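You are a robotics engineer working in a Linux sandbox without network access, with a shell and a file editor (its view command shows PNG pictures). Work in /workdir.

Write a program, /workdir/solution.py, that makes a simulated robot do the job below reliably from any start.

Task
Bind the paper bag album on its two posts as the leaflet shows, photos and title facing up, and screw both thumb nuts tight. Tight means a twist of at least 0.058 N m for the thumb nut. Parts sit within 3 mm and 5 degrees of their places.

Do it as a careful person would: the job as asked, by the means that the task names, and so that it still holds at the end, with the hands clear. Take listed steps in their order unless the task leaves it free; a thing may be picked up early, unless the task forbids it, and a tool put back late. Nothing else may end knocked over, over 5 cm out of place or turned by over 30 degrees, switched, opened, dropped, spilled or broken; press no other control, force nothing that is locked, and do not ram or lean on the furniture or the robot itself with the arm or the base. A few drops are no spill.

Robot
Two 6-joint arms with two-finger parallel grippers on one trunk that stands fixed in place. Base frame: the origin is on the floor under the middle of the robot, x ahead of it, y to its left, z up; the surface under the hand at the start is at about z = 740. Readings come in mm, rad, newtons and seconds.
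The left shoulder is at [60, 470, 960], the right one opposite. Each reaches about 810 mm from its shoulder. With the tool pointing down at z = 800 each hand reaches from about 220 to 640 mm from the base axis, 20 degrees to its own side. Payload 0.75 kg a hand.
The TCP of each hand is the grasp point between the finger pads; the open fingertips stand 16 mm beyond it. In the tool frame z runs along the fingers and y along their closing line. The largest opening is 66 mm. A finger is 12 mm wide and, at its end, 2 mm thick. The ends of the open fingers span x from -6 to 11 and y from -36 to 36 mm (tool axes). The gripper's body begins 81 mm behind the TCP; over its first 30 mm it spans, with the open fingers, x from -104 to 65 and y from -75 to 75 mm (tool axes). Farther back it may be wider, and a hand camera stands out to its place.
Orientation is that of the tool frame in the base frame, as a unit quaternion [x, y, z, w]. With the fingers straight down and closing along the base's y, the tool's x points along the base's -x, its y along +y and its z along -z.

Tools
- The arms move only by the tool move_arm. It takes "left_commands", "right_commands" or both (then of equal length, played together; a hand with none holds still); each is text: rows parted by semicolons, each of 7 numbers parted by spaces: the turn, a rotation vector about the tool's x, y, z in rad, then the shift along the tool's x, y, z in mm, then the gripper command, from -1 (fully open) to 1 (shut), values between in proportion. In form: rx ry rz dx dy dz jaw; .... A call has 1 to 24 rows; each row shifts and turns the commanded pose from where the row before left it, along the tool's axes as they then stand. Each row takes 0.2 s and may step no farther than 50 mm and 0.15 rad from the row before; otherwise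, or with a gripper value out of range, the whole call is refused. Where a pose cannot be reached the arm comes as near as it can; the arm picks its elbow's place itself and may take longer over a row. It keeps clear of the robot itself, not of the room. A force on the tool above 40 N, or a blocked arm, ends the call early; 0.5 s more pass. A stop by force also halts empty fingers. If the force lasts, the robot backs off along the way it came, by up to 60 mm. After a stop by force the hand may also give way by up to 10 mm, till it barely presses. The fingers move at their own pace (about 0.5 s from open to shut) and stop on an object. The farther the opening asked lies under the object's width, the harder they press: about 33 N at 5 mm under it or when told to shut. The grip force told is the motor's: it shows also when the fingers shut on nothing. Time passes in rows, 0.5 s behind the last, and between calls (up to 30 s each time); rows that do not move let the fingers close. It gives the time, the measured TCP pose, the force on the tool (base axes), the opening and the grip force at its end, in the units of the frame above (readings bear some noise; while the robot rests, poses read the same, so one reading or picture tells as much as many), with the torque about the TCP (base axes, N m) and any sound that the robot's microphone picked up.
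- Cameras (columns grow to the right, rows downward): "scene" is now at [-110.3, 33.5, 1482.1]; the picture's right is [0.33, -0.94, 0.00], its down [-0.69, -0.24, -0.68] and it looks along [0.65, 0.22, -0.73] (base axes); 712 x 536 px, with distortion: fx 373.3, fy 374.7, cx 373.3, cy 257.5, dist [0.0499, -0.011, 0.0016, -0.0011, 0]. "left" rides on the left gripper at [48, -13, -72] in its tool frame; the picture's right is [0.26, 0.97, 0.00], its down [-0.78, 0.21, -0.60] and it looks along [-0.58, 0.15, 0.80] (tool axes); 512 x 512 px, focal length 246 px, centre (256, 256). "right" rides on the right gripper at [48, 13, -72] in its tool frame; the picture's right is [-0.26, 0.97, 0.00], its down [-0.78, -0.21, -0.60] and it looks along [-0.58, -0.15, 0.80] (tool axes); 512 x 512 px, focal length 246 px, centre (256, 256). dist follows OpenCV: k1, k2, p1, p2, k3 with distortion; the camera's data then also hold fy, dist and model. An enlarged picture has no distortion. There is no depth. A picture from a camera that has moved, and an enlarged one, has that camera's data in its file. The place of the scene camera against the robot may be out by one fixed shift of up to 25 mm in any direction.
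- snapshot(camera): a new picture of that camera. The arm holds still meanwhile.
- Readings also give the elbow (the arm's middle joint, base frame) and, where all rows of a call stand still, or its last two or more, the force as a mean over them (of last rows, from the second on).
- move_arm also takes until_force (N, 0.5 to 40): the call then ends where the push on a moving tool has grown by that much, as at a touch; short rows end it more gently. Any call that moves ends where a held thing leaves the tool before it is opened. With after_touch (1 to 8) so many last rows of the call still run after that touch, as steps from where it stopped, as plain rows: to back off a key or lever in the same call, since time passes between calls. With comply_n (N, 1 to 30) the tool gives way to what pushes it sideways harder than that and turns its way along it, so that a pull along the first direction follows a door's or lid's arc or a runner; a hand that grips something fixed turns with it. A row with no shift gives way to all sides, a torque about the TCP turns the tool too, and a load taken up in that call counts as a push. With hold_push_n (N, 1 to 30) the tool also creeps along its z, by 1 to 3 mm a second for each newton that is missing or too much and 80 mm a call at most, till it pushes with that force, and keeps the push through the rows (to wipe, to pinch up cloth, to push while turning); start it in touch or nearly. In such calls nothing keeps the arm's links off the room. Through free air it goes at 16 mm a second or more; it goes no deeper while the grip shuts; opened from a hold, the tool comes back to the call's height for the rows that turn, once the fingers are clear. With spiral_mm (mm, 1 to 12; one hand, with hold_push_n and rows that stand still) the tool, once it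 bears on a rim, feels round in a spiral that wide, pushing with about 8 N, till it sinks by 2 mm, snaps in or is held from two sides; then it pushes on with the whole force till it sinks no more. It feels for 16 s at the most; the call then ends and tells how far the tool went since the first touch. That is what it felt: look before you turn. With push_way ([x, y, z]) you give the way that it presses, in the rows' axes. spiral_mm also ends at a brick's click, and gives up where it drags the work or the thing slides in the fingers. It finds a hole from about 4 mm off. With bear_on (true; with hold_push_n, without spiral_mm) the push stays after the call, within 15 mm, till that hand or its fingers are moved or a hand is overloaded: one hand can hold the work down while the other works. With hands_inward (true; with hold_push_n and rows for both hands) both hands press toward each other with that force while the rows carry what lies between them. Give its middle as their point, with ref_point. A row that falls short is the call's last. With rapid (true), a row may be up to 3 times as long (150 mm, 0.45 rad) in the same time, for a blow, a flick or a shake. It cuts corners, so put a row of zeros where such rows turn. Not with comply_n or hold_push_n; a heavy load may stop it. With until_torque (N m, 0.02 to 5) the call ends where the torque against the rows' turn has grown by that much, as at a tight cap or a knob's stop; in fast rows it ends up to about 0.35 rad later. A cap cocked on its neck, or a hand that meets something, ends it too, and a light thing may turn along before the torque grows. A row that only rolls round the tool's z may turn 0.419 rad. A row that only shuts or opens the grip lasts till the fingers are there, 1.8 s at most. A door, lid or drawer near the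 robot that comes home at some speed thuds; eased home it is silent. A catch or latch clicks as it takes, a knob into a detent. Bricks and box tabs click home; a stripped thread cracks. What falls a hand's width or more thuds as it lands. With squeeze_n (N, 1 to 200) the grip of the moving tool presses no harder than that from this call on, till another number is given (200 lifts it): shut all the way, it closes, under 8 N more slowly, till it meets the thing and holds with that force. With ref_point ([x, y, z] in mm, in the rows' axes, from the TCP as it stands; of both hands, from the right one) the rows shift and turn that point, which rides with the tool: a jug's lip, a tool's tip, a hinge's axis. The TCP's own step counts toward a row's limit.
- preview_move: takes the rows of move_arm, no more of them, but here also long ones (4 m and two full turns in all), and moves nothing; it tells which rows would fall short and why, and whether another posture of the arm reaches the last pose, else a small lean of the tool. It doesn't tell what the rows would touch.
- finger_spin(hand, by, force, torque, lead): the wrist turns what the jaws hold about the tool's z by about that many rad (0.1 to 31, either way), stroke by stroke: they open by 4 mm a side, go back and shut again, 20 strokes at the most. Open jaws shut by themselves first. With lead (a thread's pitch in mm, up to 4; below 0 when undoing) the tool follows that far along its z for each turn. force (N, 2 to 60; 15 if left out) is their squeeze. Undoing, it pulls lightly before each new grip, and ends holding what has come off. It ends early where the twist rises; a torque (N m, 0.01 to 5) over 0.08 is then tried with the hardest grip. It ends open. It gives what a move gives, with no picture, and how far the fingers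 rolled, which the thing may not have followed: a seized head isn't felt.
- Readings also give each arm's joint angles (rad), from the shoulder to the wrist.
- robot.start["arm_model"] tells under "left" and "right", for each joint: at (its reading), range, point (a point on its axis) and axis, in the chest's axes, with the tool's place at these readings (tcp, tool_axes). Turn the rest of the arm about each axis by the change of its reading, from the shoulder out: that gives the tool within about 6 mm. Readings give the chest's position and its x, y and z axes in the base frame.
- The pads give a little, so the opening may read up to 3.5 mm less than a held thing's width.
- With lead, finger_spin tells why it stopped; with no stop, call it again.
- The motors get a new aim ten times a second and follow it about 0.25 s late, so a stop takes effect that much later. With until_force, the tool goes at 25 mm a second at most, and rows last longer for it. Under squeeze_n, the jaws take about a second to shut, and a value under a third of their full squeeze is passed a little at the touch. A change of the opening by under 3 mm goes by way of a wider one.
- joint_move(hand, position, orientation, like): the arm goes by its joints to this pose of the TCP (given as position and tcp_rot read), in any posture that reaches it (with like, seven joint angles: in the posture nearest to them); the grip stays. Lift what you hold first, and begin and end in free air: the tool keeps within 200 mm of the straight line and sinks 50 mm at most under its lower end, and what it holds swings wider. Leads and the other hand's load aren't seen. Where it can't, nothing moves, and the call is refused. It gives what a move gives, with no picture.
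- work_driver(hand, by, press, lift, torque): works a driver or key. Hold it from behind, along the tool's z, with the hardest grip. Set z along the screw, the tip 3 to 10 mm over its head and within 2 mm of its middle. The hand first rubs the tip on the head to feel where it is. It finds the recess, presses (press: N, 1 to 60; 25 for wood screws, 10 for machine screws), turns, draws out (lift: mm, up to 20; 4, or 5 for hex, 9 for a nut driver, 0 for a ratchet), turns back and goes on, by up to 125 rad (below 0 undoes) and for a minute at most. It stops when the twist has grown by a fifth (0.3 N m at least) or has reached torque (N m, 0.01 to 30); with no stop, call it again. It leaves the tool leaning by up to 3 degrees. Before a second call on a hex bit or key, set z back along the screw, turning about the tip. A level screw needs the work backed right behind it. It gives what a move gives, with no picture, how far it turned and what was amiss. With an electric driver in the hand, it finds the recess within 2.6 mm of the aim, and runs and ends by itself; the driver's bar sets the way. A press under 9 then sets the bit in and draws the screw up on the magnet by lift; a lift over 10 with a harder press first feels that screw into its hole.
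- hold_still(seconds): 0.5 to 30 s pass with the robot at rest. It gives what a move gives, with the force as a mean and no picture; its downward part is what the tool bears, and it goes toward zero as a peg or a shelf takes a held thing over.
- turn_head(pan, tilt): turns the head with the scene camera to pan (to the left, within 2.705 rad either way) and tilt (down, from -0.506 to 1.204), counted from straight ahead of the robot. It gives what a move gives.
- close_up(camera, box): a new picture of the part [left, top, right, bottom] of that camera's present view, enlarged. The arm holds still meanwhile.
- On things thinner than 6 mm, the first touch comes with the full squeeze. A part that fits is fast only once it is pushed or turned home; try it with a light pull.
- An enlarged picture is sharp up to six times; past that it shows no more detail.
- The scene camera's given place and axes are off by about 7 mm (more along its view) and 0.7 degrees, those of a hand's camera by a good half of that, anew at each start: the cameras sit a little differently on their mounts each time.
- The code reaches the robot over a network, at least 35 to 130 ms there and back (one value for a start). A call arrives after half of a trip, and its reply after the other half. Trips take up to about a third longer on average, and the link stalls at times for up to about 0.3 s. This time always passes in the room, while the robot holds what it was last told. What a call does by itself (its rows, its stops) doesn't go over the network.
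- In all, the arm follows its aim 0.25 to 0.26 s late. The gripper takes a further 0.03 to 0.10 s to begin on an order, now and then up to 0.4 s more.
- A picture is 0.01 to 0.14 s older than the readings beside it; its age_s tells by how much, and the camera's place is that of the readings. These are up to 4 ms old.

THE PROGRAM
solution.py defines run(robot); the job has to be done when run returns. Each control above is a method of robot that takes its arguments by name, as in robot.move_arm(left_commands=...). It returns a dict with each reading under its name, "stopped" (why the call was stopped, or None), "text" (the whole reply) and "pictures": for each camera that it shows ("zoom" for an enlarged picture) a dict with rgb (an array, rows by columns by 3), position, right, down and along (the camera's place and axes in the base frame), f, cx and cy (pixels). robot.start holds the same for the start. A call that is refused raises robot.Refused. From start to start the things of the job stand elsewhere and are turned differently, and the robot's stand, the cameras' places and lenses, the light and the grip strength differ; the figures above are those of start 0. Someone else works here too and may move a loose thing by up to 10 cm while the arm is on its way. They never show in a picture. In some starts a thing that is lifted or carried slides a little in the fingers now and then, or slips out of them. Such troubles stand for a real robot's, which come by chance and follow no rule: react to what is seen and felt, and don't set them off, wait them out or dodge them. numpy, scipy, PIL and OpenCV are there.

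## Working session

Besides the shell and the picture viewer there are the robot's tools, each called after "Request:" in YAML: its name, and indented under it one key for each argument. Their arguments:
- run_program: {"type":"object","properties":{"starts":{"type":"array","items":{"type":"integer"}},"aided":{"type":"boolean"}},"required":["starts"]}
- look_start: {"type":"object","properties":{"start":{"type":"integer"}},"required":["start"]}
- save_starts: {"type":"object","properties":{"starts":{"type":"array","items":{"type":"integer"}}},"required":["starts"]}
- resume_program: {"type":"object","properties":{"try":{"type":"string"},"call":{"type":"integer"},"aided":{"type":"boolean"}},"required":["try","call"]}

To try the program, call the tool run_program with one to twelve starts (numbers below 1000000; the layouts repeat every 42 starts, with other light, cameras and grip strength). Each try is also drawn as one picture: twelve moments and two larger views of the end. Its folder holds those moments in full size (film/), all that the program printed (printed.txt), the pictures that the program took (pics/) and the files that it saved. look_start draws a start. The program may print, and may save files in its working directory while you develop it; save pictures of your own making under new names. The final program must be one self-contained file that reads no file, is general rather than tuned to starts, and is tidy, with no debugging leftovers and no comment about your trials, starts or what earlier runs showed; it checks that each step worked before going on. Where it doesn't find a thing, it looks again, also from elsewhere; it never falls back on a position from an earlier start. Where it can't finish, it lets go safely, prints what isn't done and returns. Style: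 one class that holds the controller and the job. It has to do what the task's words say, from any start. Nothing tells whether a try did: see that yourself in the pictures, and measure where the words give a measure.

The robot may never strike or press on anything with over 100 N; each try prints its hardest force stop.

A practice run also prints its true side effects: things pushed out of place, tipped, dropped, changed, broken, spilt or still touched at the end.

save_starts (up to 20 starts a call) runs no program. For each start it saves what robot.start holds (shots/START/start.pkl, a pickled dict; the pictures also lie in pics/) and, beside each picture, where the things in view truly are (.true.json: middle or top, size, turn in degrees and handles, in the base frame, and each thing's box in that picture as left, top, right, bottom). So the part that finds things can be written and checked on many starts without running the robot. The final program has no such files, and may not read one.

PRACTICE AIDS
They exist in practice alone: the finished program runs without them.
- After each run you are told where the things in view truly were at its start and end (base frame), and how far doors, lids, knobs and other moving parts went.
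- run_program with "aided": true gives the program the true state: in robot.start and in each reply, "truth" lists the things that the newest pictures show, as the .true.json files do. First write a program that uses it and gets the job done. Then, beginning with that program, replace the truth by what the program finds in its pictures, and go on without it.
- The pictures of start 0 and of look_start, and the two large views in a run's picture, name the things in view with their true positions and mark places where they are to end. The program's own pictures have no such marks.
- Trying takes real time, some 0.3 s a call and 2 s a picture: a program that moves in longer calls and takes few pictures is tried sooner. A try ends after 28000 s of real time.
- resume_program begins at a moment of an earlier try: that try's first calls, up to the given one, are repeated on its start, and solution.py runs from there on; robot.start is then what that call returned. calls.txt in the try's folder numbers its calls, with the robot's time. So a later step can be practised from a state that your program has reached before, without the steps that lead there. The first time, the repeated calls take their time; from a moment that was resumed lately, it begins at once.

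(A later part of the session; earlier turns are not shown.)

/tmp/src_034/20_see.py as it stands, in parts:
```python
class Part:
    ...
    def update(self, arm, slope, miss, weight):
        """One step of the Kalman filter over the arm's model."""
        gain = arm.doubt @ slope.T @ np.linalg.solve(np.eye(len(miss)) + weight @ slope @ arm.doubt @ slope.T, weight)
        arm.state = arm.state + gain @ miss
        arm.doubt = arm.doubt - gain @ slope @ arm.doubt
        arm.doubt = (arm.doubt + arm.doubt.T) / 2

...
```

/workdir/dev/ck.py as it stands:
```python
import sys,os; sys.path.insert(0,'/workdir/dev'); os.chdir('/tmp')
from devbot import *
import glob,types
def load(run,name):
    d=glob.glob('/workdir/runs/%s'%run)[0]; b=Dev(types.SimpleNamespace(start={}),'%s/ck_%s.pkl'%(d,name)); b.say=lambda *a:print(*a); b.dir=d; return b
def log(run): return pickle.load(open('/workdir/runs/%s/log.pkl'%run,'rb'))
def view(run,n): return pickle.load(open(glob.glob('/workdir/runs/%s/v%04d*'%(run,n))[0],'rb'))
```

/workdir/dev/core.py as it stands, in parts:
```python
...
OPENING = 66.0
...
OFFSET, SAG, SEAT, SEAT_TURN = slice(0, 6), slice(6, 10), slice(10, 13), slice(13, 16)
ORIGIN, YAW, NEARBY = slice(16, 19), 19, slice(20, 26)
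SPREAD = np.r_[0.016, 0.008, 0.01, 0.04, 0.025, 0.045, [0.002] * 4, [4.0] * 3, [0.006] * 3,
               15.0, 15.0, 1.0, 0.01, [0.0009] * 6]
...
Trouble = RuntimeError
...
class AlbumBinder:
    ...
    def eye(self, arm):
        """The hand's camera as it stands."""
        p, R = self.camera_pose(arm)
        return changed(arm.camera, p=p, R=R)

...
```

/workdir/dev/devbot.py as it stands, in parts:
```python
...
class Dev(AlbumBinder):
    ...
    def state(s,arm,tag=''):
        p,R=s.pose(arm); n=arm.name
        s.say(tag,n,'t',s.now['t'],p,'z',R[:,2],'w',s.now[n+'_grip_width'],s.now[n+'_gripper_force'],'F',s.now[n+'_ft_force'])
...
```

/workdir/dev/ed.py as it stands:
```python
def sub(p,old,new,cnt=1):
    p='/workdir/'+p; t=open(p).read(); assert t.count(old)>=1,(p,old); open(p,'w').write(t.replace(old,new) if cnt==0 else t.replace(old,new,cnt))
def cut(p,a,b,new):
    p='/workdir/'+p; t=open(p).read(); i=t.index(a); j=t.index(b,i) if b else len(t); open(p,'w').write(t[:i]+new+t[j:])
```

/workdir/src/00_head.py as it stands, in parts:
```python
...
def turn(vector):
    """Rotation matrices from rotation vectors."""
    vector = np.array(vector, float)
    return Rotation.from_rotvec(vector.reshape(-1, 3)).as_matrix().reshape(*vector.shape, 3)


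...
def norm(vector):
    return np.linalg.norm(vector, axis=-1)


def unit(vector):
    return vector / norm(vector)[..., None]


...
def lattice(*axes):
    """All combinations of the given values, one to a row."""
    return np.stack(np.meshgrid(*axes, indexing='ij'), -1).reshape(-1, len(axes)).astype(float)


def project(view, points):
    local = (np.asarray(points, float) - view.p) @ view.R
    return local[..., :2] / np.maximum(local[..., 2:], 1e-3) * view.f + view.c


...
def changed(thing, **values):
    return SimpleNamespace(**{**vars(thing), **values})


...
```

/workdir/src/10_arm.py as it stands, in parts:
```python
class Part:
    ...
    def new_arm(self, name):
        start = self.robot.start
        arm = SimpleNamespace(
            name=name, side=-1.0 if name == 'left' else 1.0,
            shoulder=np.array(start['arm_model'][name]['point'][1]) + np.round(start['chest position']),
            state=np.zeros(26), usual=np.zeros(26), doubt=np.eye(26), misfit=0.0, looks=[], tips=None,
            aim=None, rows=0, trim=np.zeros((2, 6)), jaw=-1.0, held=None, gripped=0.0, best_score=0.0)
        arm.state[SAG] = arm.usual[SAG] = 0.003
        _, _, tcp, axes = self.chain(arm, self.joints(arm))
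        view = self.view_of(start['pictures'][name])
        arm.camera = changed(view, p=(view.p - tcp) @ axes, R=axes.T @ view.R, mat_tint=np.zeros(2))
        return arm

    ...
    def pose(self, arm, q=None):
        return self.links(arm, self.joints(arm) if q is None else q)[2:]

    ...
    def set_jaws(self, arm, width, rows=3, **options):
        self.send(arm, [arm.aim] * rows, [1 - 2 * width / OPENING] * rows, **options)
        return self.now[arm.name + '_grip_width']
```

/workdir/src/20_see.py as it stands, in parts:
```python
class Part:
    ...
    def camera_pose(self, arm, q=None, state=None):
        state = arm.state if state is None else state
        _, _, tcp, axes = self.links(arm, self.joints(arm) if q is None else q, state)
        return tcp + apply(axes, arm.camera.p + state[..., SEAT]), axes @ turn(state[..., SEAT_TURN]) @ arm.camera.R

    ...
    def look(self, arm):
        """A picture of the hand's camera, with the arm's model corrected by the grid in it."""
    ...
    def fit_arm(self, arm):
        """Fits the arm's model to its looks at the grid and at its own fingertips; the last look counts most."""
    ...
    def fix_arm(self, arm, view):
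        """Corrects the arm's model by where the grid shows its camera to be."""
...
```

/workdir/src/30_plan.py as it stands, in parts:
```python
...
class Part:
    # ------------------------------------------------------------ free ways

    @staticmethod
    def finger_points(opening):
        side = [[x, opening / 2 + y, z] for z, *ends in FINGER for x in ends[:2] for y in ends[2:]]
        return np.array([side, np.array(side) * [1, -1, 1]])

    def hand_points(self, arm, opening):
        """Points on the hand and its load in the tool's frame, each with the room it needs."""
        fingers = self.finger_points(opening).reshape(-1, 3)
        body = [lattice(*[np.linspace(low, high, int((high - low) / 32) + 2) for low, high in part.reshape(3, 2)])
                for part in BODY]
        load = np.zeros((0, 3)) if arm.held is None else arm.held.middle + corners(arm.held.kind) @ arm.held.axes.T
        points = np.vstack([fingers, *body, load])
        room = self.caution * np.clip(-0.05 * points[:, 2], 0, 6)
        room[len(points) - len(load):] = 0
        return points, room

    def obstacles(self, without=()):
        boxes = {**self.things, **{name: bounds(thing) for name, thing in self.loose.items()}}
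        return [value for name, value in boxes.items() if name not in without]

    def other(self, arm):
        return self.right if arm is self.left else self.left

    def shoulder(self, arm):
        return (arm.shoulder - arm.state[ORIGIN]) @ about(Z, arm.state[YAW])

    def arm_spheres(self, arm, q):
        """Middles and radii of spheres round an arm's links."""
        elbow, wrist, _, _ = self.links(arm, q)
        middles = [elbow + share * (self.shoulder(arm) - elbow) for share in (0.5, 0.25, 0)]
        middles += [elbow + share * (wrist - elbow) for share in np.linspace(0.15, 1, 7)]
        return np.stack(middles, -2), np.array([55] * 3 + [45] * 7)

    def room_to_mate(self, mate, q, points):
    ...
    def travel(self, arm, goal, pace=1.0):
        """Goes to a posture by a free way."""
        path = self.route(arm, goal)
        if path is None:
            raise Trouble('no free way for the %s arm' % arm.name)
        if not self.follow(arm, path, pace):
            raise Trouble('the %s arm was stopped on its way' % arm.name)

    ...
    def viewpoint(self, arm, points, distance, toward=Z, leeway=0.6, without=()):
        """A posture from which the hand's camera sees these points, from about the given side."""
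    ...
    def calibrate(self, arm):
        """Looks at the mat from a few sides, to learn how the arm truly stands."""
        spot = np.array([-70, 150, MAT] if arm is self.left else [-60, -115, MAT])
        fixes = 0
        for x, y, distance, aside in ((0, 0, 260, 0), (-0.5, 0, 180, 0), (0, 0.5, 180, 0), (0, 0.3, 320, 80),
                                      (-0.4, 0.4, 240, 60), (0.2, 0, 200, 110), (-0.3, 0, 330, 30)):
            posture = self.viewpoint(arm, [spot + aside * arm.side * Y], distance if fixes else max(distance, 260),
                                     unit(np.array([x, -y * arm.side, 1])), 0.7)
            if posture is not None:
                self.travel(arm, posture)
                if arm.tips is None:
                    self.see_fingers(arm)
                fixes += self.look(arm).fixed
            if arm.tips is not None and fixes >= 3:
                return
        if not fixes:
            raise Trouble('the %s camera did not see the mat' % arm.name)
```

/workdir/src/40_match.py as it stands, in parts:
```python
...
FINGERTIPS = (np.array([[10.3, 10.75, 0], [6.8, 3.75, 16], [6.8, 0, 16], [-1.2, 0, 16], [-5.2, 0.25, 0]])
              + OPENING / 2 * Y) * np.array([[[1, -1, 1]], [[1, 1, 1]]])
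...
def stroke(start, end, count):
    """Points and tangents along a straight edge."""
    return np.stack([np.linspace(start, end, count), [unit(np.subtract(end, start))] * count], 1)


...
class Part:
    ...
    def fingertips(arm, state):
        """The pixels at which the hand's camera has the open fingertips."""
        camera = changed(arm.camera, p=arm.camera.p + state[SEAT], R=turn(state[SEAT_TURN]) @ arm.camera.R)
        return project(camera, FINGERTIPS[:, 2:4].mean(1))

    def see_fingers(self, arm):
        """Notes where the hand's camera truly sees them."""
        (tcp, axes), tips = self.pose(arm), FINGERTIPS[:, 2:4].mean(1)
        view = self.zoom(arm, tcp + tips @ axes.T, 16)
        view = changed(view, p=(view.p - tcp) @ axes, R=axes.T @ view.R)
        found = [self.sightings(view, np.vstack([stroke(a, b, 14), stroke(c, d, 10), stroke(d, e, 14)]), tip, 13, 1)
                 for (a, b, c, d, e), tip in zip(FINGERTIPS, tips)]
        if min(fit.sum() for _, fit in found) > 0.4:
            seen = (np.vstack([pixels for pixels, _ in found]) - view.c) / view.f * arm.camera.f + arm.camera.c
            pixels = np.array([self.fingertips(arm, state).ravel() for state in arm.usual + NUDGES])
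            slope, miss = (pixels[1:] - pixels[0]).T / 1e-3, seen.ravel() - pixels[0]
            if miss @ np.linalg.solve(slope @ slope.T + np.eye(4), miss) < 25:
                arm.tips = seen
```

View /tmp/m.png

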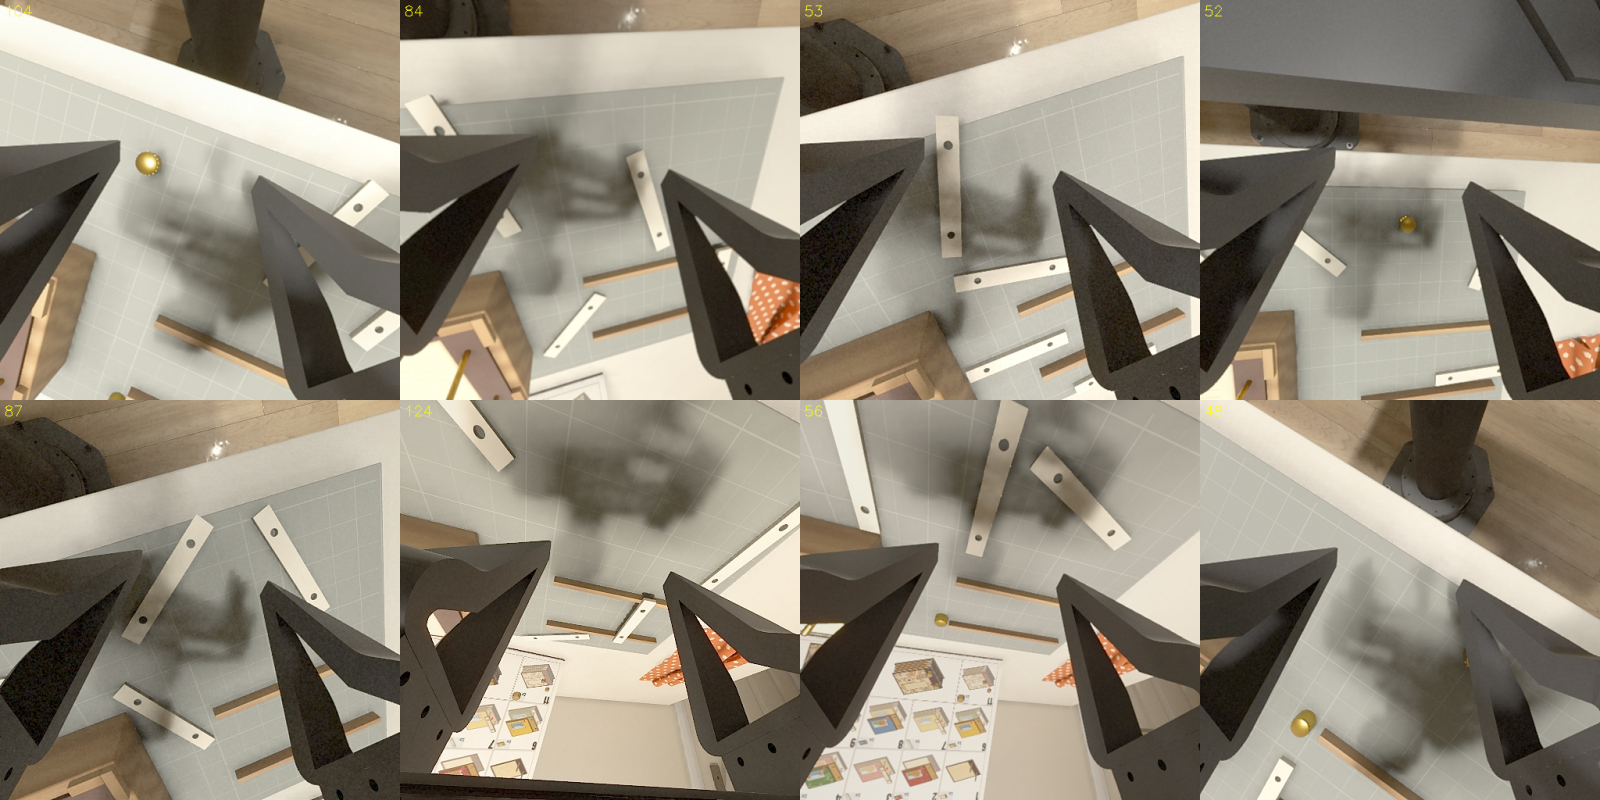

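```bash
cd /workdir; cat > /tmp/e2.py <<'EOF'
import sys; sys.path.insert(0,'/workdir/dev')
from ed import *
cut('src/40_match.py','    def see_fingers',None,'''    def see_fingers(self, arm, views):
        """Finds them in the mean of some pictures, where they stay sharp and dark while the rest blurs."""
        grey = cv2.GaussianBlur(np.log(np.mean([view.rgb for view in views], (0, 3)) + 12).astype(np.float32), (0, 0), 0.8)
        shifts, found = lattice(*[np.arange(-35, 35.1, 0.5)] * 2), []
        for side, (a, b, c, d, e) in zip((1, -1), FINGERTIPS):
            points, along = np.vstack([stroke(a, b, 14), stroke(c, d, 10), stroke(d, e, 14)]).swapaxes(0, 1)
            pixels = project(arm.camera, points)
            out = side * unit(project(arm.camera, points + along) - pixels)[:, ::-1] * [1, -1]
            inner, outer = [cv2.remap(grey, (pixels + shifts[:, None] + gap * out).astype(np.float32), None, cv2.INTER_LINEAR)
                            for gap in (-1, 1)]
            fit = np.tanh(3 * (outer - inner)).mean(1)
            self.lastfit = fit.max()
            if fit.max() > 0.3:
                found.append(project(arm.camera, (c + d) / 2) + shifts[fit.argmax()])
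        if len(found) == 2:
            arm.tips = np.array(found)
''')
cut('src/30_plan.py','        fixes = 0\n',None,'''        views, fixes = [], 0
        self.set_jaws(arm, OPENING, 1)
        for x, y, distance, aside in ((0, 0, 260, 0), (-0.5, 0, 180, 0), (0, 0.5, 180, 0), (0, 0.3, 320, 80),
                                      (-0.4, 0.4, 240, 60), (0.2, 0, 200, 110), (-0.3, 0, 330, 30)):
            posture = self.viewpoint(arm, [spot + aside * arm.side * Y], distance if fixes else max(distance, 260),
                                     unit(np.array([x, -y * arm.side, 1])), 0.7)
            if posture is not None:
                self.travel(arm, posture)
                views.append(self.look(arm))
                fixes += views[-1].fixed
                if len(views) > 1:
                    self.see_fingers(arm, views)
            if arm.tips is not None and fixes >= 4:
                break
        if not fixes:
            raise Trouble('the %s camera did not see the mat' % arm.name)
        self.fit_arm(arm)
''')
sub('src/10_arm.py','arm.usual[SAG] = 0.003','arm.usual[SAG] = [0.002, 0.002, 0.001, 0.001]')
EOF
python3 /tmp/e2.py; python3 dev/build.py
cat > /tmp/t13.py <<'EOF'
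import sys,re; sys.path.insert(0,'/workdir/dev')
from ck import *
import time
for d in sorted(glob.glob('/workdir/runs/034*'))[int(sys.argv[1])::2]:
    run=d.split('/')[-1]; b=load(run,'prepare'); L=log(run); b.say=lambda *a:None
    for side in ('left','right'):
        arm=getattr(b,side); old=arm.state.copy()
        arm.usual=np.zeros(26); arm.usual[SAG]=[.002,.002,.001,.001]
        arm.usual[ORIGIN]=[r for r in L if r[1]=='close_up'][4][4][0][1][ORIGIN]
        arm.state=arm.usual.copy(); arm.doubt=np.eye(26); arm.misfit=0; arm.looks=[]; arm.tips=None
        files=sorted(glob.glob(d+'/v*_%s.pkl'%side))[:16]; out=[]; tf=[]; views=[]
        for f in files:
            n=int(f.split('/')[-1][1:5]); b.now=L[n-1][3] if 'left_position' in L[n-1][3] else [r[3] for r in L[:n] if 'left_position' in r[3]][-1]
            v=pickle.load(open(f,'rb')); v.p,v.R=b.camera_pose(arm); v.edges=None; b.surprise=-1; p0=b.pose(arm)[0]
            ok=b.fix_arm(arm,v); out.append('%s%.0f/%.1f'%('' if ok else 'X',b.surprise,norm(b.pose(arm)[0]-p0)))
            views.append(v)
            if 1<len(views)<4:
                b.see_fingers(arm,views); tf.append('%.2f %s'%(b.lastfit,arm.tips is not None and (arm.tips-b.fingertips(arm,np.zeros(26))).ravel()))
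        print(run[9:],side[0],tf,' '.join(out)); print('     x',((arm.state-arm.usual)/SPREAD)[10:16].round(1), 'tips',(arm.tips-b.fingertips(arm,arm.state)).ravel().round(1) if arm.tips is not None else None,flush=True)
EOF
(python3 /tmp/t13.py 0 > /tmp/o0.txt 2>&1 &  python3 /tmp/t13.py 1 > /tmp/o1.txt 2>&1; wait); cat /tmp/o0.txt /tmp/o1.txt | sed 's/  */ /g'
```

```text
104 l ['0.82 [-21. -7. -8.5 -2. ]', '0.74 [-21. -7. -8.5 -2. ]'] 9/15.3 4/7.2 7/1.4 4/1.8 3/1.2 4/0.9 5/0.3 2/0.4 4/0.6 5/1.5 4/0.5 4/1.4 3/0.6 4/1.0 4/0.7 X-1/0.0
 x [-0.6 1.4 1.4 -0.7 -0. -0.9] tips [ 0.4 -3.1 -0.4 -1.6]
104 r ['0.64 [ -5.5 -12.5 1. -15. ]', '0.86 [ -4.5 -9. 1. -15. ]'] 5/6.4 3/4.3 19/1.5 8/0.9 2/1.8 3/0.5 1/0.5 X-1/0.0 X-1/0.0 7/0.8 8/0.2 1/0.2 3/0.4 X-1/0.0 X-1/0.0 3/0.5
 x [-1.4 0.2 0.3 1.8 0.8 1. ] tips [ 0.2 -0.1 -0.3 -3.4]
124 l ['0.95 [ 18. -7.5 8. -10. ]', '0.91 [ 18. -7.5 8. -10. ]'] 4/8.3 1/3.7 8/2.8 6/1.4 3/0.6 0/0.3 5/0.5 6/1.7 X-1/0.0 X-1/0.0 4/1.3 5/1.8 2/1.3 6/0.3 2/0.3 11/0.8
 x [-0.2 -1.2 -1.7 0. -0. 0.3] tips [ 0.7 -1.2 0.6 -2.1]
124 r ['0.93 [ -6.5 -6.5 -2.5 -10.5]', '0.96 [ -6.5 -6. -2.5 -10.5]'] 2/16.4 1/2.6 28/0.4 1/0.7 11/2.2 7/0.2 5/0.3 4/0.2 5/0.6 5/2.4 14/0.4 9/0.5 10/0.8 7/0.4 X-1/0.0 9/0.8
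 x [-0.9 0.3 0.3 0.2 0.3 0.8] tips [-0.1 -1.7 -0.5 -3.9]
52 l ['0.90 [0.5 3. 8. 4.5]', '0.81 [0.5 3. 8. 4.5]'] X-1/0.0 5/12.9 13/5.0 11/1.3 3/0.8 8/1.1 2/1.1 X-1/0.0 16/2.8 10/0.8 6/2.9 6/0.3 19/3.1 -2/1.8 3/0.8 2/0.1
 x [-0.4 -0.4 1.4 0.1 1.4 -0.1] tips [ 0.3 -2.1 -0.4 -2.2]
52 r ['0.95 [ -2. -12. -1.5 -13. ]', '0.96 [ -2. -12. -2. -13.]'] 1/8.3 3/7.1 6/1.7 X-1/0.0 X-1/0.0 X-1/0.0 5/1.9 1/0.5
 x [-0.7 0.1 -0.7 1.1 -1.6 -0.1] tips [-0.6 -0.3 0.2 -0.8]
56 l ['0.95 [ 3.5 -2.5 -0.5 -5. ]', '0.89 [ 3.5 -2.5 -0.5 -5. ]'] 3/11.0 1/1.1 6/2.6 4/0.7 3/0.7 2/0.1 2/0.6 3/0.4 1/0.5 2/0.4 2/0.3 1/0.2 3/1.1 1/0.7 2/0.5 2/0.4
 x [ 0.3 -0.2 -0.8 -0.1 -0.8 0.5] tips [-0.8 -1. 0.2 -2.2]
56 r ['0.85 [-1.5 8. 7. 6.5]', '0.96 [-1.5 8. 7. 6.5]'] 3/7.7 2/4.8 4/1.9 7/1.9 13/2.6 15/2.6 5/1.0 10/2.0 3/0.2 2/0.1 2/0.2 10/1.3 4/0.6 9/1.4 4/1.8 10/2.6
 x [-0. -0.2 1.5 0.1 0.8 0. ] tips [-0. -0.4 -0.3 -0.8]
67 l ['0.82 [ 9.5 0.5 0.5 -1.5]', '0.74 [ 9. 0.5 0.5 -1.5]'] 4/6.9 2/2.8 3/2.5 1/0.4 6/1.3 5/1.8 1/0.3 6/0.9 3/1.0 3/0.5 1/0.2 3/0.4 1/0.5 1/0.4 3/0.2 3/0.7
 x [ 0.7 -0.5 -1.3 1.1 -0.5 0.2] tips [-0.8 -0.9 0.1 -1. ]
67 r ['0.98 [7.5 4. 5. 5.5]', '0.98 [7. 4. 5. 5.5]'] 1/5.0 X-1/0.0 3/2.9 1/0.4 3/1.0 3/0.4 3/0.2 2/0.2 1/0.3 3/0.8 4/0.9
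 x [ 0.8 -0.4 -0.2 0.2 -0.1 -0.1] tips [-0.4 0. 0.6 0. ]
87 l ['0.97 [6. 4.5 4. 2.5]', '0.95 [6. 4.5 4. 2.5]'] 2/5.0 2/4.0 6/1.5 2/1.1 X-1/0.0 2/0.4 3/0.4 2/0.6 3/1.0 26/1.6 -4/1.2 3/0.2 4/0.6 1/0.4 2/0.3 1/0.2
 x [ 0.4 -0.6 -0.1 0.1 0.3 0.3] tips [-0.5 -0.6 0.2 -1.4]
87 r ['0.99 [-2.5 2.5 -5.5 3.5]', '0.98 [-2.5 2.5 -5.5 3.5]'] 1/10.8 2/2.2 2/1.7 1/0.6 2/0.3 3/0.2 5/0.5 1/0.8
 x [ 0.5 0.4 -0.3 -0.8 -0.5 -0.2] tips [-0.4 -0.3 0.8 -0.3]
106 l ['0.87 [ 0. -4.5 5.5 -2.5]', '0.81 [ 0. -4.5 6. -2.5]'] X-1/0.0 4/16.5 4/5.0 5/1.9 1/0.5 X-1/0.0 5/0.4 10/1.6 1/0.4 2/0.7 12/1.0 2/1.4 1/0.6 1/0.4 5/0.5 3/0.3
 x [-0.6 -0.2 0.7 -0.2 -0. -0.2] tips [ 0.1 -2.3 0.4 -1.9]
106 r ['0.87 [ 1.5 1. -10.5 3.5]', '0.91 [ 2. 0.5 -10.5 3.5]'] 6/20.7 X-1/0.0 2/6.0 3/1.6 2/0.4 0/0.1 1/0.1 2/0.9 1/0.9 1/0.4
 x [ 1.2 0.7 -1.7 -0.5 -1. 0. ] tips [0.2 0.1 0.8 0.1]
48 l ['0.93 [ 1. 4.5 -2. 3. ]', '0.93 [ 1. 4.5 -2. 3. ]'] 3/14.2 3/2.2 6/0.8 2/0.3 2/1.0 2/0.1 1/0.1 6/0.6 1/0.3 3/0.6 1/0.5 2/0.1 0/0.1 2/0.6 1/0.2 7/0.7
 x [ 0.8 -0.1 -0.1 0.2 -1.6 -0. ] tips [-0.8 -0.2 -0.3 -0.5]
48 r ['0.99 [ 4. -3.5 6. -4.5]', '0.98 [ 3.5 -4. 5.5 -5. ]'] X-1/0.0 2/14.3 2/2.6 3/0.9 30/3.6 4/0.5 3/0.5 2/0.4 2/0.3 8/1.6 6/2.7
 x [-0.2 -0.4 -0.1 0.8 0.6 0.3] tips [-0.6 -1.7 0.5 -2.5]
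53 l ['0.88 [-15. -12.5 -5. -10.5]', '0.84 [-15. -12.5 -5. -10.5]'] 4/15.4 5/3.5 14/2.1 1/0.7 11/0.6 5/1.5 3/0.3 3/1.0 1/0.3 8/0.9 1/0.4 13/0.9 -1/1.1 2/0.3 1/0.4 7/0.7
 x [-0.9 1.1 0.6 -1.1 -0.7 -0. ] tips [-0.2 -2.4 0.8 -2.7]
53 r ['0.96 [ 1. 5.5 -3. 11. ]', '0.96 [ 0.5 6. -3.5 11. ]'] 3/12.1 3/4.4 8/1.9 5/1.7 4/1.6 0/0.5
 x [ 1.2 0.5 -0.1 0.7 -0.9 -0.8] tips [-0.1 -1.2 1. 0.8]
61 l ['0.84 [ -9.5 -14. 8.5 -10.5]', '0.78 [ -9.5 -14. 7.5 -6.5]'] 3/10.2 3/6.2 9/3.0 -1/0.9 2/0.3 2/0.7 3/0.2 3/0.8 1/0.7 0/0.2 1/0.3 1/0.3 0/0.1 2/0.1 1/0.2 1/0.3
 x [-1.6 0.3 1.7 -0.6 -0.5 -0.6] tips [ 0. -2.8 0.3 -0.5]
61 r ['0.96 [ 3. -1. 1. -0.5]', '0.94 [ 3. -1. 1. -0.5]'] 1/6.4 X-1/0.0 3/1.2 1/0.4 2/0.8 1/0.6 1/0.3
 x [ 0.2 -0. -0.6 0.6 1. -0. ] tips [-0.6 -0.2 0.9 -0.8]
84 l ['0.96 [-26.5 34. 6. -13.5]', '0.93 [ 1. -18. 5.5 -13.5]'] 3/9.4 3/4.5 X805/0.0 11/6.9 2/0.4 3/0.7 1/0.5 5/0.7 14/1.9 3/0.6 1/0.1 3/0.4 7/1.2 1/0.8 0/0.3 5/1.0
 x [-1.4 -0. -0.2 -0.2 -0.1 -0.5] tips [ 0. -3.7 0.7 -2. ]
84 r ['0.98 [-3.5 4. -2. 5.5]', '0.98 [-4. 4. -2.5 5.5]'] 1/10.9 4/3.9 5/3.3 X-1/0.0 6/1.4 6/1.0 1/0.7 8/1.5
 x [ 0.4 0.5 0.6 0.5 -1.1 -0.2] tips [-0.1 -1.1 0.5 -0.4]
89 l ['0.89 [ 5. -3.5 0.5 -4. ]', '0.94 [ 5. -3.5 1. -4. ]'] 1/8.9 4/1.7 5/2.3 4/1.0 X-1/0.0 1/0.5 0/0.3 5/0.8 2/0.7 X-1/0.0 X-1/0.0 5/0.7 1/0.1 1/0.4 2/0.8 1/0.3
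 x [-0.2 -0.3 -0.7 -0.4 1.4 -0.1] tips [ 0.4 -1.6 0.3 -1.3]
89 r ['0.96 [-4. 6. 2.5 7. ]', '0.94 [-4. 6. 2.5 7. ]'] 2/12.5 2/3.4 10/1.2 16/2.2 6/0.2 4/0.4 1/0.2 9/1.8 9/0.5 5/2.4
 x [ 0.2 0.2 1.3 0.2 -0.2 -0.3] tips [ 0.5 -2.2 1.2 -1. ]
```

```bash
cd /workdir; cat > /tmp/e3.py <<'EOF'
import sys; sys.path.insert(0,'/workdir/dev')
from ed import *
cut('src/40_match.py','    @staticmethod\n    def fingertips',None,'''    @staticmethod
    def fingertips(arm, state):
        """The pixels at which the hand's camera has the open fingertips."""
        camera = changed(arm.camera, p=arm.camera.p + state[SEAT], R=turn(state[SEAT_TURN]) @ arm.camera.R)
        return project(camera, FINGERTIPS.mean(1))

    def see_fingers(self, arm, views):
        """Finds them in the mean of some pictures, where they stay sharp and dark while the rest blurs."""
        grey = cv2.GaussianBlur(np.log(np.mean([view.rgb for view in views], (0, 3)) + 12).astype(np.float32), (0, 0), 0.8)
        camera = changed(arm.camera, p=arm.camera.p + arm.state[SEAT], R=turn(arm.state[SEAT_TURN]) @ arm.camera.R)
        shifts, found = lattice(*[np.arange(-20, 20.1, 0.33)] * 2), []
        for side, (a, b, c, d, e) in zip((1, -1), FINGERTIPS):
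            points, along = np.vstack([stroke(a, b, 14), stroke(c, d, 10), stroke(d, e, 14)]).swapaxes(0, 1)
            pixels = project(camera, points)
            out = side * unit(project(camera, points + along) - pixels)[:, ::-1] * [1, -1]
            inner, outer = [cv2.remap(grey, (pixels + shifts[:, None] + gap * out).astype(np.float32), None, cv2.INTER_LINEAR)
                            for gap in (-1, 1)]
            fit = np.tanh(1.5 * (outer - inner)).mean(1)
            found.append(shifts[fit.argmax()])
        before = vars(arm).copy()
        arm.tips = self.fingertips(arm, arm.state) + found
        self.fit_arm(arm)
        self.surprise = arm.misfit - before['misfit']
        if self.surprise > 30:
            vars(arm).update(before)
''')
cut('src/30_plan.py','        views, fixes = [], 0\n',None,'''        views = []
        self.set_jaws(arm, OPENING, 1)
        for x, y, distance, aside in ((0, 0, 260, 0), (-0.5, 0, 180, 0), (0, 0.5, 180, 0), (0, 0.3, 320, 80),
                                      (-0.4, 0.4, 240, 60), (0.2, 0, 200, 110), (-0.3, 0, 330, 30)):
            posture = self.viewpoint(arm, [spot + aside * arm.side * Y], distance if arm.looks else max(distance, 260),
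                                     unit(np.array([x, -y * arm.side, 1])), 0.7)
            if posture is not None:
                self.travel(arm, posture)
                views.append(self.look(arm))
            if len(arm.looks) > 2 and len(views) > 2:
                self.see_fingers(arm, views)
            if len(arm.looks) > 3 and arm.tips is not None:
                return
        if len(arm.looks) < 2:
            raise Trouble('the %s camera did not see the mat' % arm.name)
''')
EOF
python3 /tmp/e3.py; python3 dev/build.py
sed -i 's/if 1<len(views)<4:/if 2<len(views)<6 and len(arm.looks)>2:/; s/%(b.lastfit,arm.tips/%(b.surprise,arm.tips/' /tmp/t13.py
(python3 /tmp/t13.py 0 > /tmp/o0.txt 2>&1 &  python3 /tmp/t13.py 1 > /tmp/o1.txt 2>&1; wait); cat /tmp/o0.txt /tmp/o1.txt | sed 's/  */ /g' | sed 's/\] [0-9X].*//' | paste - - | cut -c1-200
```

```text
104 l ['2.06 [-23.58 -5.78 -8.05 -1.55]', '-0.52 [-24.32 -5.02 -7.77 -1.27]', '-0.17 [-24.35 -5.02 -7.82 -0.99]'	 x [-0.6 1.4 1.5 -0.7 0. -0.5] tips [-0.2 -1.7 -0.1 -1.3]
104 r ['4.92 [ -5.76 -11.05 2.14 -13.53]', '-0.06 [ -5.79 -10.99 2.18 -13.54]', '-1.92 [ -5.14 -8.36 2.45 -13.22]'	 x [-1.3 0.2 0.3 1.8 0.9 0.6] tips [ 0.4 0.3 0.2 -1.8]
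124 l ['5.34 [ 20.02 -8.71 7.08 -10.76]', '-0.49 [ 20.13 -8.53 7.28 -10.47]', '0.19 [ 19.98 -8.56 6.96 -10.7 ]'	 x [-0.2 -1.3 -1.8 0. -0. 0. ] tips [ 0.6 -1.5 0.1 -1.9]
124 r ['12.90 [-6.88 -5.27 -1.55 -9.71]', '-0.37 [-6.92 -5.27 -1.61 -9.59]', '0.36 [-6.99 -5.37 -1.73 -9.61]'	 x [-0.9 0.3 0.3 0.2 0.3 0.7] tips [-0. -1.3 -0.1 -2.9]
52 l ['3.55 [-1.9 4.72 9.79 6.53]', '1.28 [-1.12 3.86 9.18 5.67]'	 x [-0.4 -0.4 1.4 0.1 1.4 -0.1] tips [-0.4 -1.8 -0.3 -1.8]
52 r ['1.22 [ -1.52 -11.55 -1.67 -12.88]', '-0.12 [ -1.53 -11.72 -1.65 -12.69]', '-0.03 [ -1.53 -11.76 -1.64 -12.64]'	 x [-0.7 0.1 -0.7 1.2 -1.5 -0.1] tips [-0.3 0.1 0.5 -0.2]
56 l ['4.77 [ 4.36 -3.17 -0.55 -5.38]', '-0.18 [ 4.27 -3.01 -0.85 -5.35]', '0.55 [ 4.6 -3.32 -0.82 -5.49]'	 x [ 0.3 -0.2 -0.8 -0.1 -0.8 0.3] tips [-0.5 -1.5 0.3 -2.2]
56 r ['0.53 [-2.29 8.77 8.48 7.36]', '-0.15 [-2.51 8.96 8.37 7.22]', '0.10 [-2.42 8.66 8.42 7.18]'	 x [-0. -0.2 1.5 0.1 0.8 -0. ] tips [-0.2 -0.5 -0.2 -0.7]
67 l ['0.16 [10.59 -0.35 -0.21 -2.08]', '0.31 [10.9 -0.65 -0.24 -2.4 ]', '0.34 [11.01 -0.86 -0.18 -2.48]'	 x [ 0.6 -0.5 -1.3 1.1 -0.5 0. ] tips [-0.3 -1.8 0.3 -1.3]
67 r ['2.89 [7.65 3.33 4.74 4.94]', '-0.05 [7.63 3.44 4.36 4.68]'	 x [ 0.8 -0.4 -0.3 0.2 -0.1 0.1] tips [-0.5 -0.2 0.2 -0.7]
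87 l ['3.34 [7.49 3.37 4.14 2.07]', '-0.31 [7.26 3.56 4.13 2.18]', '0.55 [7.48 3.34 4.13 1.93]'	 x [ 0.4 -0.6 -0.1 0.1 0.3 0. ] tips [ 0.1 -1.6 0.4 -1.8]
87 r ['2.67 [-1.96 1.72 -6.21 2.8 ]', '0.25 [-1.83 1.61 -6.09 2.74]', '0.03 [-2.1 1.56 -6.22 2.74]'	 x [ 0.5 0.4 -0.4 -0.8 -0.6 -0.1] tips [-0.4 -0.8 0.9 -0.8]
106 l ['0.52 [-1.22 -3.26 6.52 -1.64]', '0.01 [-1.2 -3.48 6.39 -1.6 ]'	 x [-0.6 -0.2 0.8 -0.2 0. -0.1] tips [-0.4 -1.5 -0. -1.5]
106 r ['2.37 [ 2.92 -1.12 -12.62 1.58]', '-0.31 [ 2.76 -1.16 -12.7 1.8 ]'	 x [ 1.1 0.7 -1.8 -0.5 -1. 0.2] tips [-0.2 -0.5 0.6 -0.9]
48 l ['3.53 [ 2.14 3.22 -2.23 2.2 ]', '0.21 [ 2.17 3.19 -2.14 2.07]', '-0.43 [ 1.88 3.46 -2.31 2.17]'	 x [ 0.8 -0.1 -0.2 0.2 -1.7 -0.2] tips [-0.5 -1.3 -0.1 -1.3]
48 r ['0.81 [ 3.64 -3.88 6.23 -4.29]', '-0.09 [ 3.57 -3.64 5.96 -4.53]'	 x [-0.2 -0.4 -0.1 0.8 0.6 0.2] tips [-0.6 -1.4 0.6 -2. ]
53 l ['4.59 [-16.94 -11.5 -4.7 -9.99]', '-0.44 [-16.99 -11.35 -4.7 -9.77]', '0.23 [-16.96 -11.36 -4.68 -9.89]'	 x [-0.9 1.1 0.6 -1.1 -0.7 0.2] tips [-0.3 -1.3 0.7 -2.3]
53 r ['3.43 [ 1.1 5.27 -4.26 9.55]', '0.06 [ 1.05 5.21 -4.36 9.49]', '0.25 [ 1.41 5.05 -4.39 9.42]'	 x [ 1.1 0.5 -0.2 0.7 -1. -0.5] tips [-0. -1.5 1.1 -0.5]
61 l ['3.63 [-12.69 -11.42 9.66 -8.29]', '-0.33 [-12.78 -11.46 9.8 -8.02]', '0.27 [-12.78 -11.38 9.72 -8.18]'	 x [-1.6 0.4 1.7 -0.7 -0.5 0.8] tips [-0.8 -0.8 0.6 -2.2]
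61 r ['1.37 [ 3.35 -1.3 0.39 -0.91]', '0.16 [ 3.56 -1.58 0.26 -1.09]'	 x [ 0.2 -0. -0.6 0.6 1. 0.1] tips [-0.4 -0.2 0.6 -1. ]
84 l ['2.79 [ -0.06 -16.86 5.88 -12.41]', '0.12 [ -0.07 -16.91 6.18 -12.13]', '-0.91 [ -0.25 -16.35 6.06 -12.12]'	 x [-1.3 0. -0.1 -0.2 -0.1 -0.3] tips [-0.4 -1.9 0.5 -0.7]
84 r ['1.88 [-4.11 4.48 -2.15 5.35]', '0.02 [-3.99 4.33 -2.36 5.28]', '-0.17 [-3.98 4.39 -2.63 5.02]'	 x [ 0.4 0.5 0.5 0.4 -1.1 0. ] tips [-0. -0.9 0.6 -0.9]
89 l ['3.16 [ 5.47 -3.77 0.74 -4.56]', '0.22 [ 5.44 -3.83 0.59 -4.67]', '0.27 [ 5.4 -3.88 0.84 -4.72]'	 x [-0.2 -0.3 -0.7 -0.4 1.4 -0. ] tips [ 0.2 -1.6 0.3 -1.5]
89 r ['4.96 [-4.86 6.5 2.79 6.97]', '-0.11 [-4.67 6.49 2.82 6.9 ]', '-0.36 [-4.91 6.69 2.52 6.79]'	 x [ 0.2 0.3 1.2 0.2 -0.2 -0. ] tips [ 0.2 -2.1 0.8 -1.6]
```

```bash
cd /workdir; cat /tmp/t10.py; grep -n "TROUBLE" runs/034_*/out.txt | cut -c1-190 | awk -F: '{print}' | sed 's/runs.034_start//; s/.out.txt//' | cut -c1-150 | head -70
```

```text
import sys,re; sys.path.insert(0,'/workdir/dev')
from ck import *
def bore(view,nut,r0=2.6):
    mouths = nut.middle + lattice(*[np.linspace(-0.9, 0.9, 7)] * 2, [-NUT[2]]) @ nut.axes.T
    points = mouths[:, None, None] + [ring(0, r0 + out, nut.axes)[:, 0] for out in (-0.9, -0.3, 0.3, 0.9)]
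    pixels = project(view, points).reshape(-1, 24, 2).astype(np.float32)
    logs = np.log(cv2.remap(cv2.GaussianBlur(view.rgb.astype(np.float32),(0,0),0.8), pixels, None, cv2.INTER_LINEAR)[...,:2] + 8).reshape(-1, 4, 24,2)
    return norm(logs[:, 2] - logs[:, 1] - (logs[:, 3] - logs[:, 0]) / 3).mean(1).max()
R={0:[],180:[]}
for f in sorted(glob.glob('/workdir/runs/03[34]*/out.txt')):
    run=f.split('/')[-2]; 
    try: b=load(run,'prepare')
    except: continue
    L=log(run); out=[]
    for l in open(f):
        m=re.search(r'(\d+)\s+see_nut \(array\(\[(.*?)\]\), array\(\[(.*?)\]\)',l)
        if not m: continue
        n=int(m[1]); p=np.array(m[2].split(','),float); ax=np.array(m[3].split(','),float); v=view(run,n)
        T=[t for t in L[n-1][3]['truth'] if 'nut' in t['name']]
        if not T: continue
        t=min(T,key=lambda t:norm(np.array(t['centre'])-b.B-p))
        if abs(ax[2])>.99 and t['tilt'] in R:
            nut=part('nut',p+Z*(ax[2]>0),about(X,np.pi))
            R[t['tilt']].append((b.bore(v,nut),bore(v,nut),bore(v,nut)-bore(v,nut,5.2), b.support(v,*np.moveaxis((nut.middle+6.5*Z+lattice(*[np.linspace(-1.2,1.2,13)]*2,[0]))[:,None,None]*[[1],[0]]+ring(0,2.6),2,0)).mean(1).max()))
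print(np.sort(R[0],0)[[0,len(R[0])//2,-3,-2,-1]].T,len(R[0])); print(np.sort(R[180],0).T)
104:104:189 TROUBLE RuntimeError('the posts were not seen') watch_posts:1496 < bind_strip:1713
104:116:200 TROUBLE RuntimeError('the posts were not seen') watch_posts:1496 < bind_strip:1701
104:128:211 TROUBLE RuntimeError('the posts were not seen') watch_posts:1496 < bind_strip:1701
104:140:222 TROUBLE RuntimeError('the posts were not seen') watch_posts:1496 < bind_strip:1701
104:152:233 TROUBLE RuntimeError('the posts were not seen') watch_posts:1496 < bind_strip:1701
106:84:125 TROUBLE RuntimeError('a part slipped out of the left hand') send:417 < follow:438 < glide:453 < take:1632 < carry:1665 < fetch:1682 < bind_
106:100:148 TROUBLE RuntimeError('a part slipped out of the left hand') send:417 < follow:438 < glide:453 < take:1632 < carry:1665 < fetch:1682 < bind
106:149:229 TROUBLE RuntimeError('a part slipped out of the left hand') send:417 < follow:438 < glide:453 < take:1632 < carry:1665 < fetch:1682 < bind
106:165:252 TROUBLE RuntimeError('a part slipped out of the left hand') send:417 < follow:438 < glide:453 < take:1632 < carry:1665 < fetch:1682 < bind
106:181:273 TROUBLE RuntimeError('a part slipped out of the left hand') send:417 < follow:438 < glide:453 < take:1632 < carry:1665 < fetch:1682 < bind
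106:197:294 TROUBLE RuntimeError('a part slipped out of the left hand') send:417 < follow:438 < glide:453 < take:1632 < carry:1665 < fetch:1682 < bind
106:421:869 TROUBLE RuntimeError('a nut did not go onto its post') set_nut:1761 < fasten:1846
106:469:981 TROUBLE RuntimeError('a nut did not go onto its post') set_nut:1761 < fasten:1846
106:517:1093 TROUBLE RuntimeError('a nut did not go onto its post') set_nut:1761 < fasten:1846
106:565:1207 TROUBLE RuntimeError('a nut did not go onto its post') set_nut:1761 < fasten:1846
106:613:1320 TROUBLE RuntimeError('a nut did not go onto its post') set_nut:1761 < fasten:1846
124:249:563 TROUBLE RuntimeError('a nut did not come tight') fasten:1852
48:266:527 TROUBLE RuntimeError('a nut is not on its post') turn_nut:1791 < screw_nut:1819 < fasten:1849
52:256:516 TROUBLE RuntimeError('a post was not seen') fix_post:1723 < set_nut:1751 < fasten:1846
52:282:562 TROUBLE RuntimeError('a post was not seen') fix_post:1723 < set_nut:1751 < fasten:1846
52:347:654 TROUBLE RuntimeError('the left arm was stopped on its way') travel:848 < look_at:1270 < inspect:1278 < search:1304 < fetch:1677 < fasten:18
52:369:689 TROUBLE RuntimeError('a post was not seen') fix_post:1723 < set_nut:1751 < fasten:1846
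52:389:722 TROUBLE RuntimeError('a post was not seen') fix_post:1723 < set_nut:1751 < fasten:1846
53:95:148 TROUBLE RuntimeError('a part slipped out of the right hand') send:417 < follow:438 < glide:453 < draw_sheet:1526 < bind_sheet:1570
53:102:155 TROUBLE RuntimeError('a sheet was lost on its way') draw_sheet:1513 < bind_sheet:1570
53:108:160 TROUBLE RuntimeError('a sheet was lost on its way') draw_sheet:1513 < bind_sheet:1570
53:114:165 TROUBLE RuntimeError('a sheet was lost on its way') draw_sheet:1513 < bind_sheet:1570
53:120:170 TROUBLE RuntimeError('a sheet was lost on its way') draw_sheet:1513 < bind_sheet:1570
61:96:149 TROUBLE RuntimeError('a part slipped out of the right hand') send:417 < follow:438 < glide:453 < draw_sheet:1526 < bind_sheet:1570
61:103:156 TROUBLE RuntimeError('a sheet was lost on its way') draw_sheet:1513 < bind_sheet:1570
61:109:161 TROUBLE RuntimeError('a sheet was lost on its way') draw_sheet:1513 < bind_sheet:1570
61:115:166 TROUBLE RuntimeError('a sheet was lost on its way') draw_sheet:1513 < bind_sheet:1570
61:121:171 TROUBLE RuntimeError('a sheet was lost on its way') draw_sheet:1513 < bind_sheet:1570
87:75:123 TROUBLE RuntimeError('no free way for the right arm') travel:846 < bind_sheet:1572
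87:228:359 TROUBLE RuntimeError('a nut did not go onto its post') set_nut:1761 < fasten:1846
89:73:116 TROUBLE RuntimeError('the holes of the held sheet were not seen') fix_load:1450 < thread:1540 < bind_sheet:1575
89:219:350 TROUBLE RuntimeError('a nut is not on its post') turn_nut:1791 < screw_nut:1819 < fasten:1849
89:320:650 TROUBLE RuntimeError('a nut is not on its post') turn_nut:1791 < screw_nut:1819 < fasten:1849
89:331:665 TROUBLE RuntimeError('a nut is not on its post') turn_nut:1791 < screw_nut:1819 < fasten:1849
```

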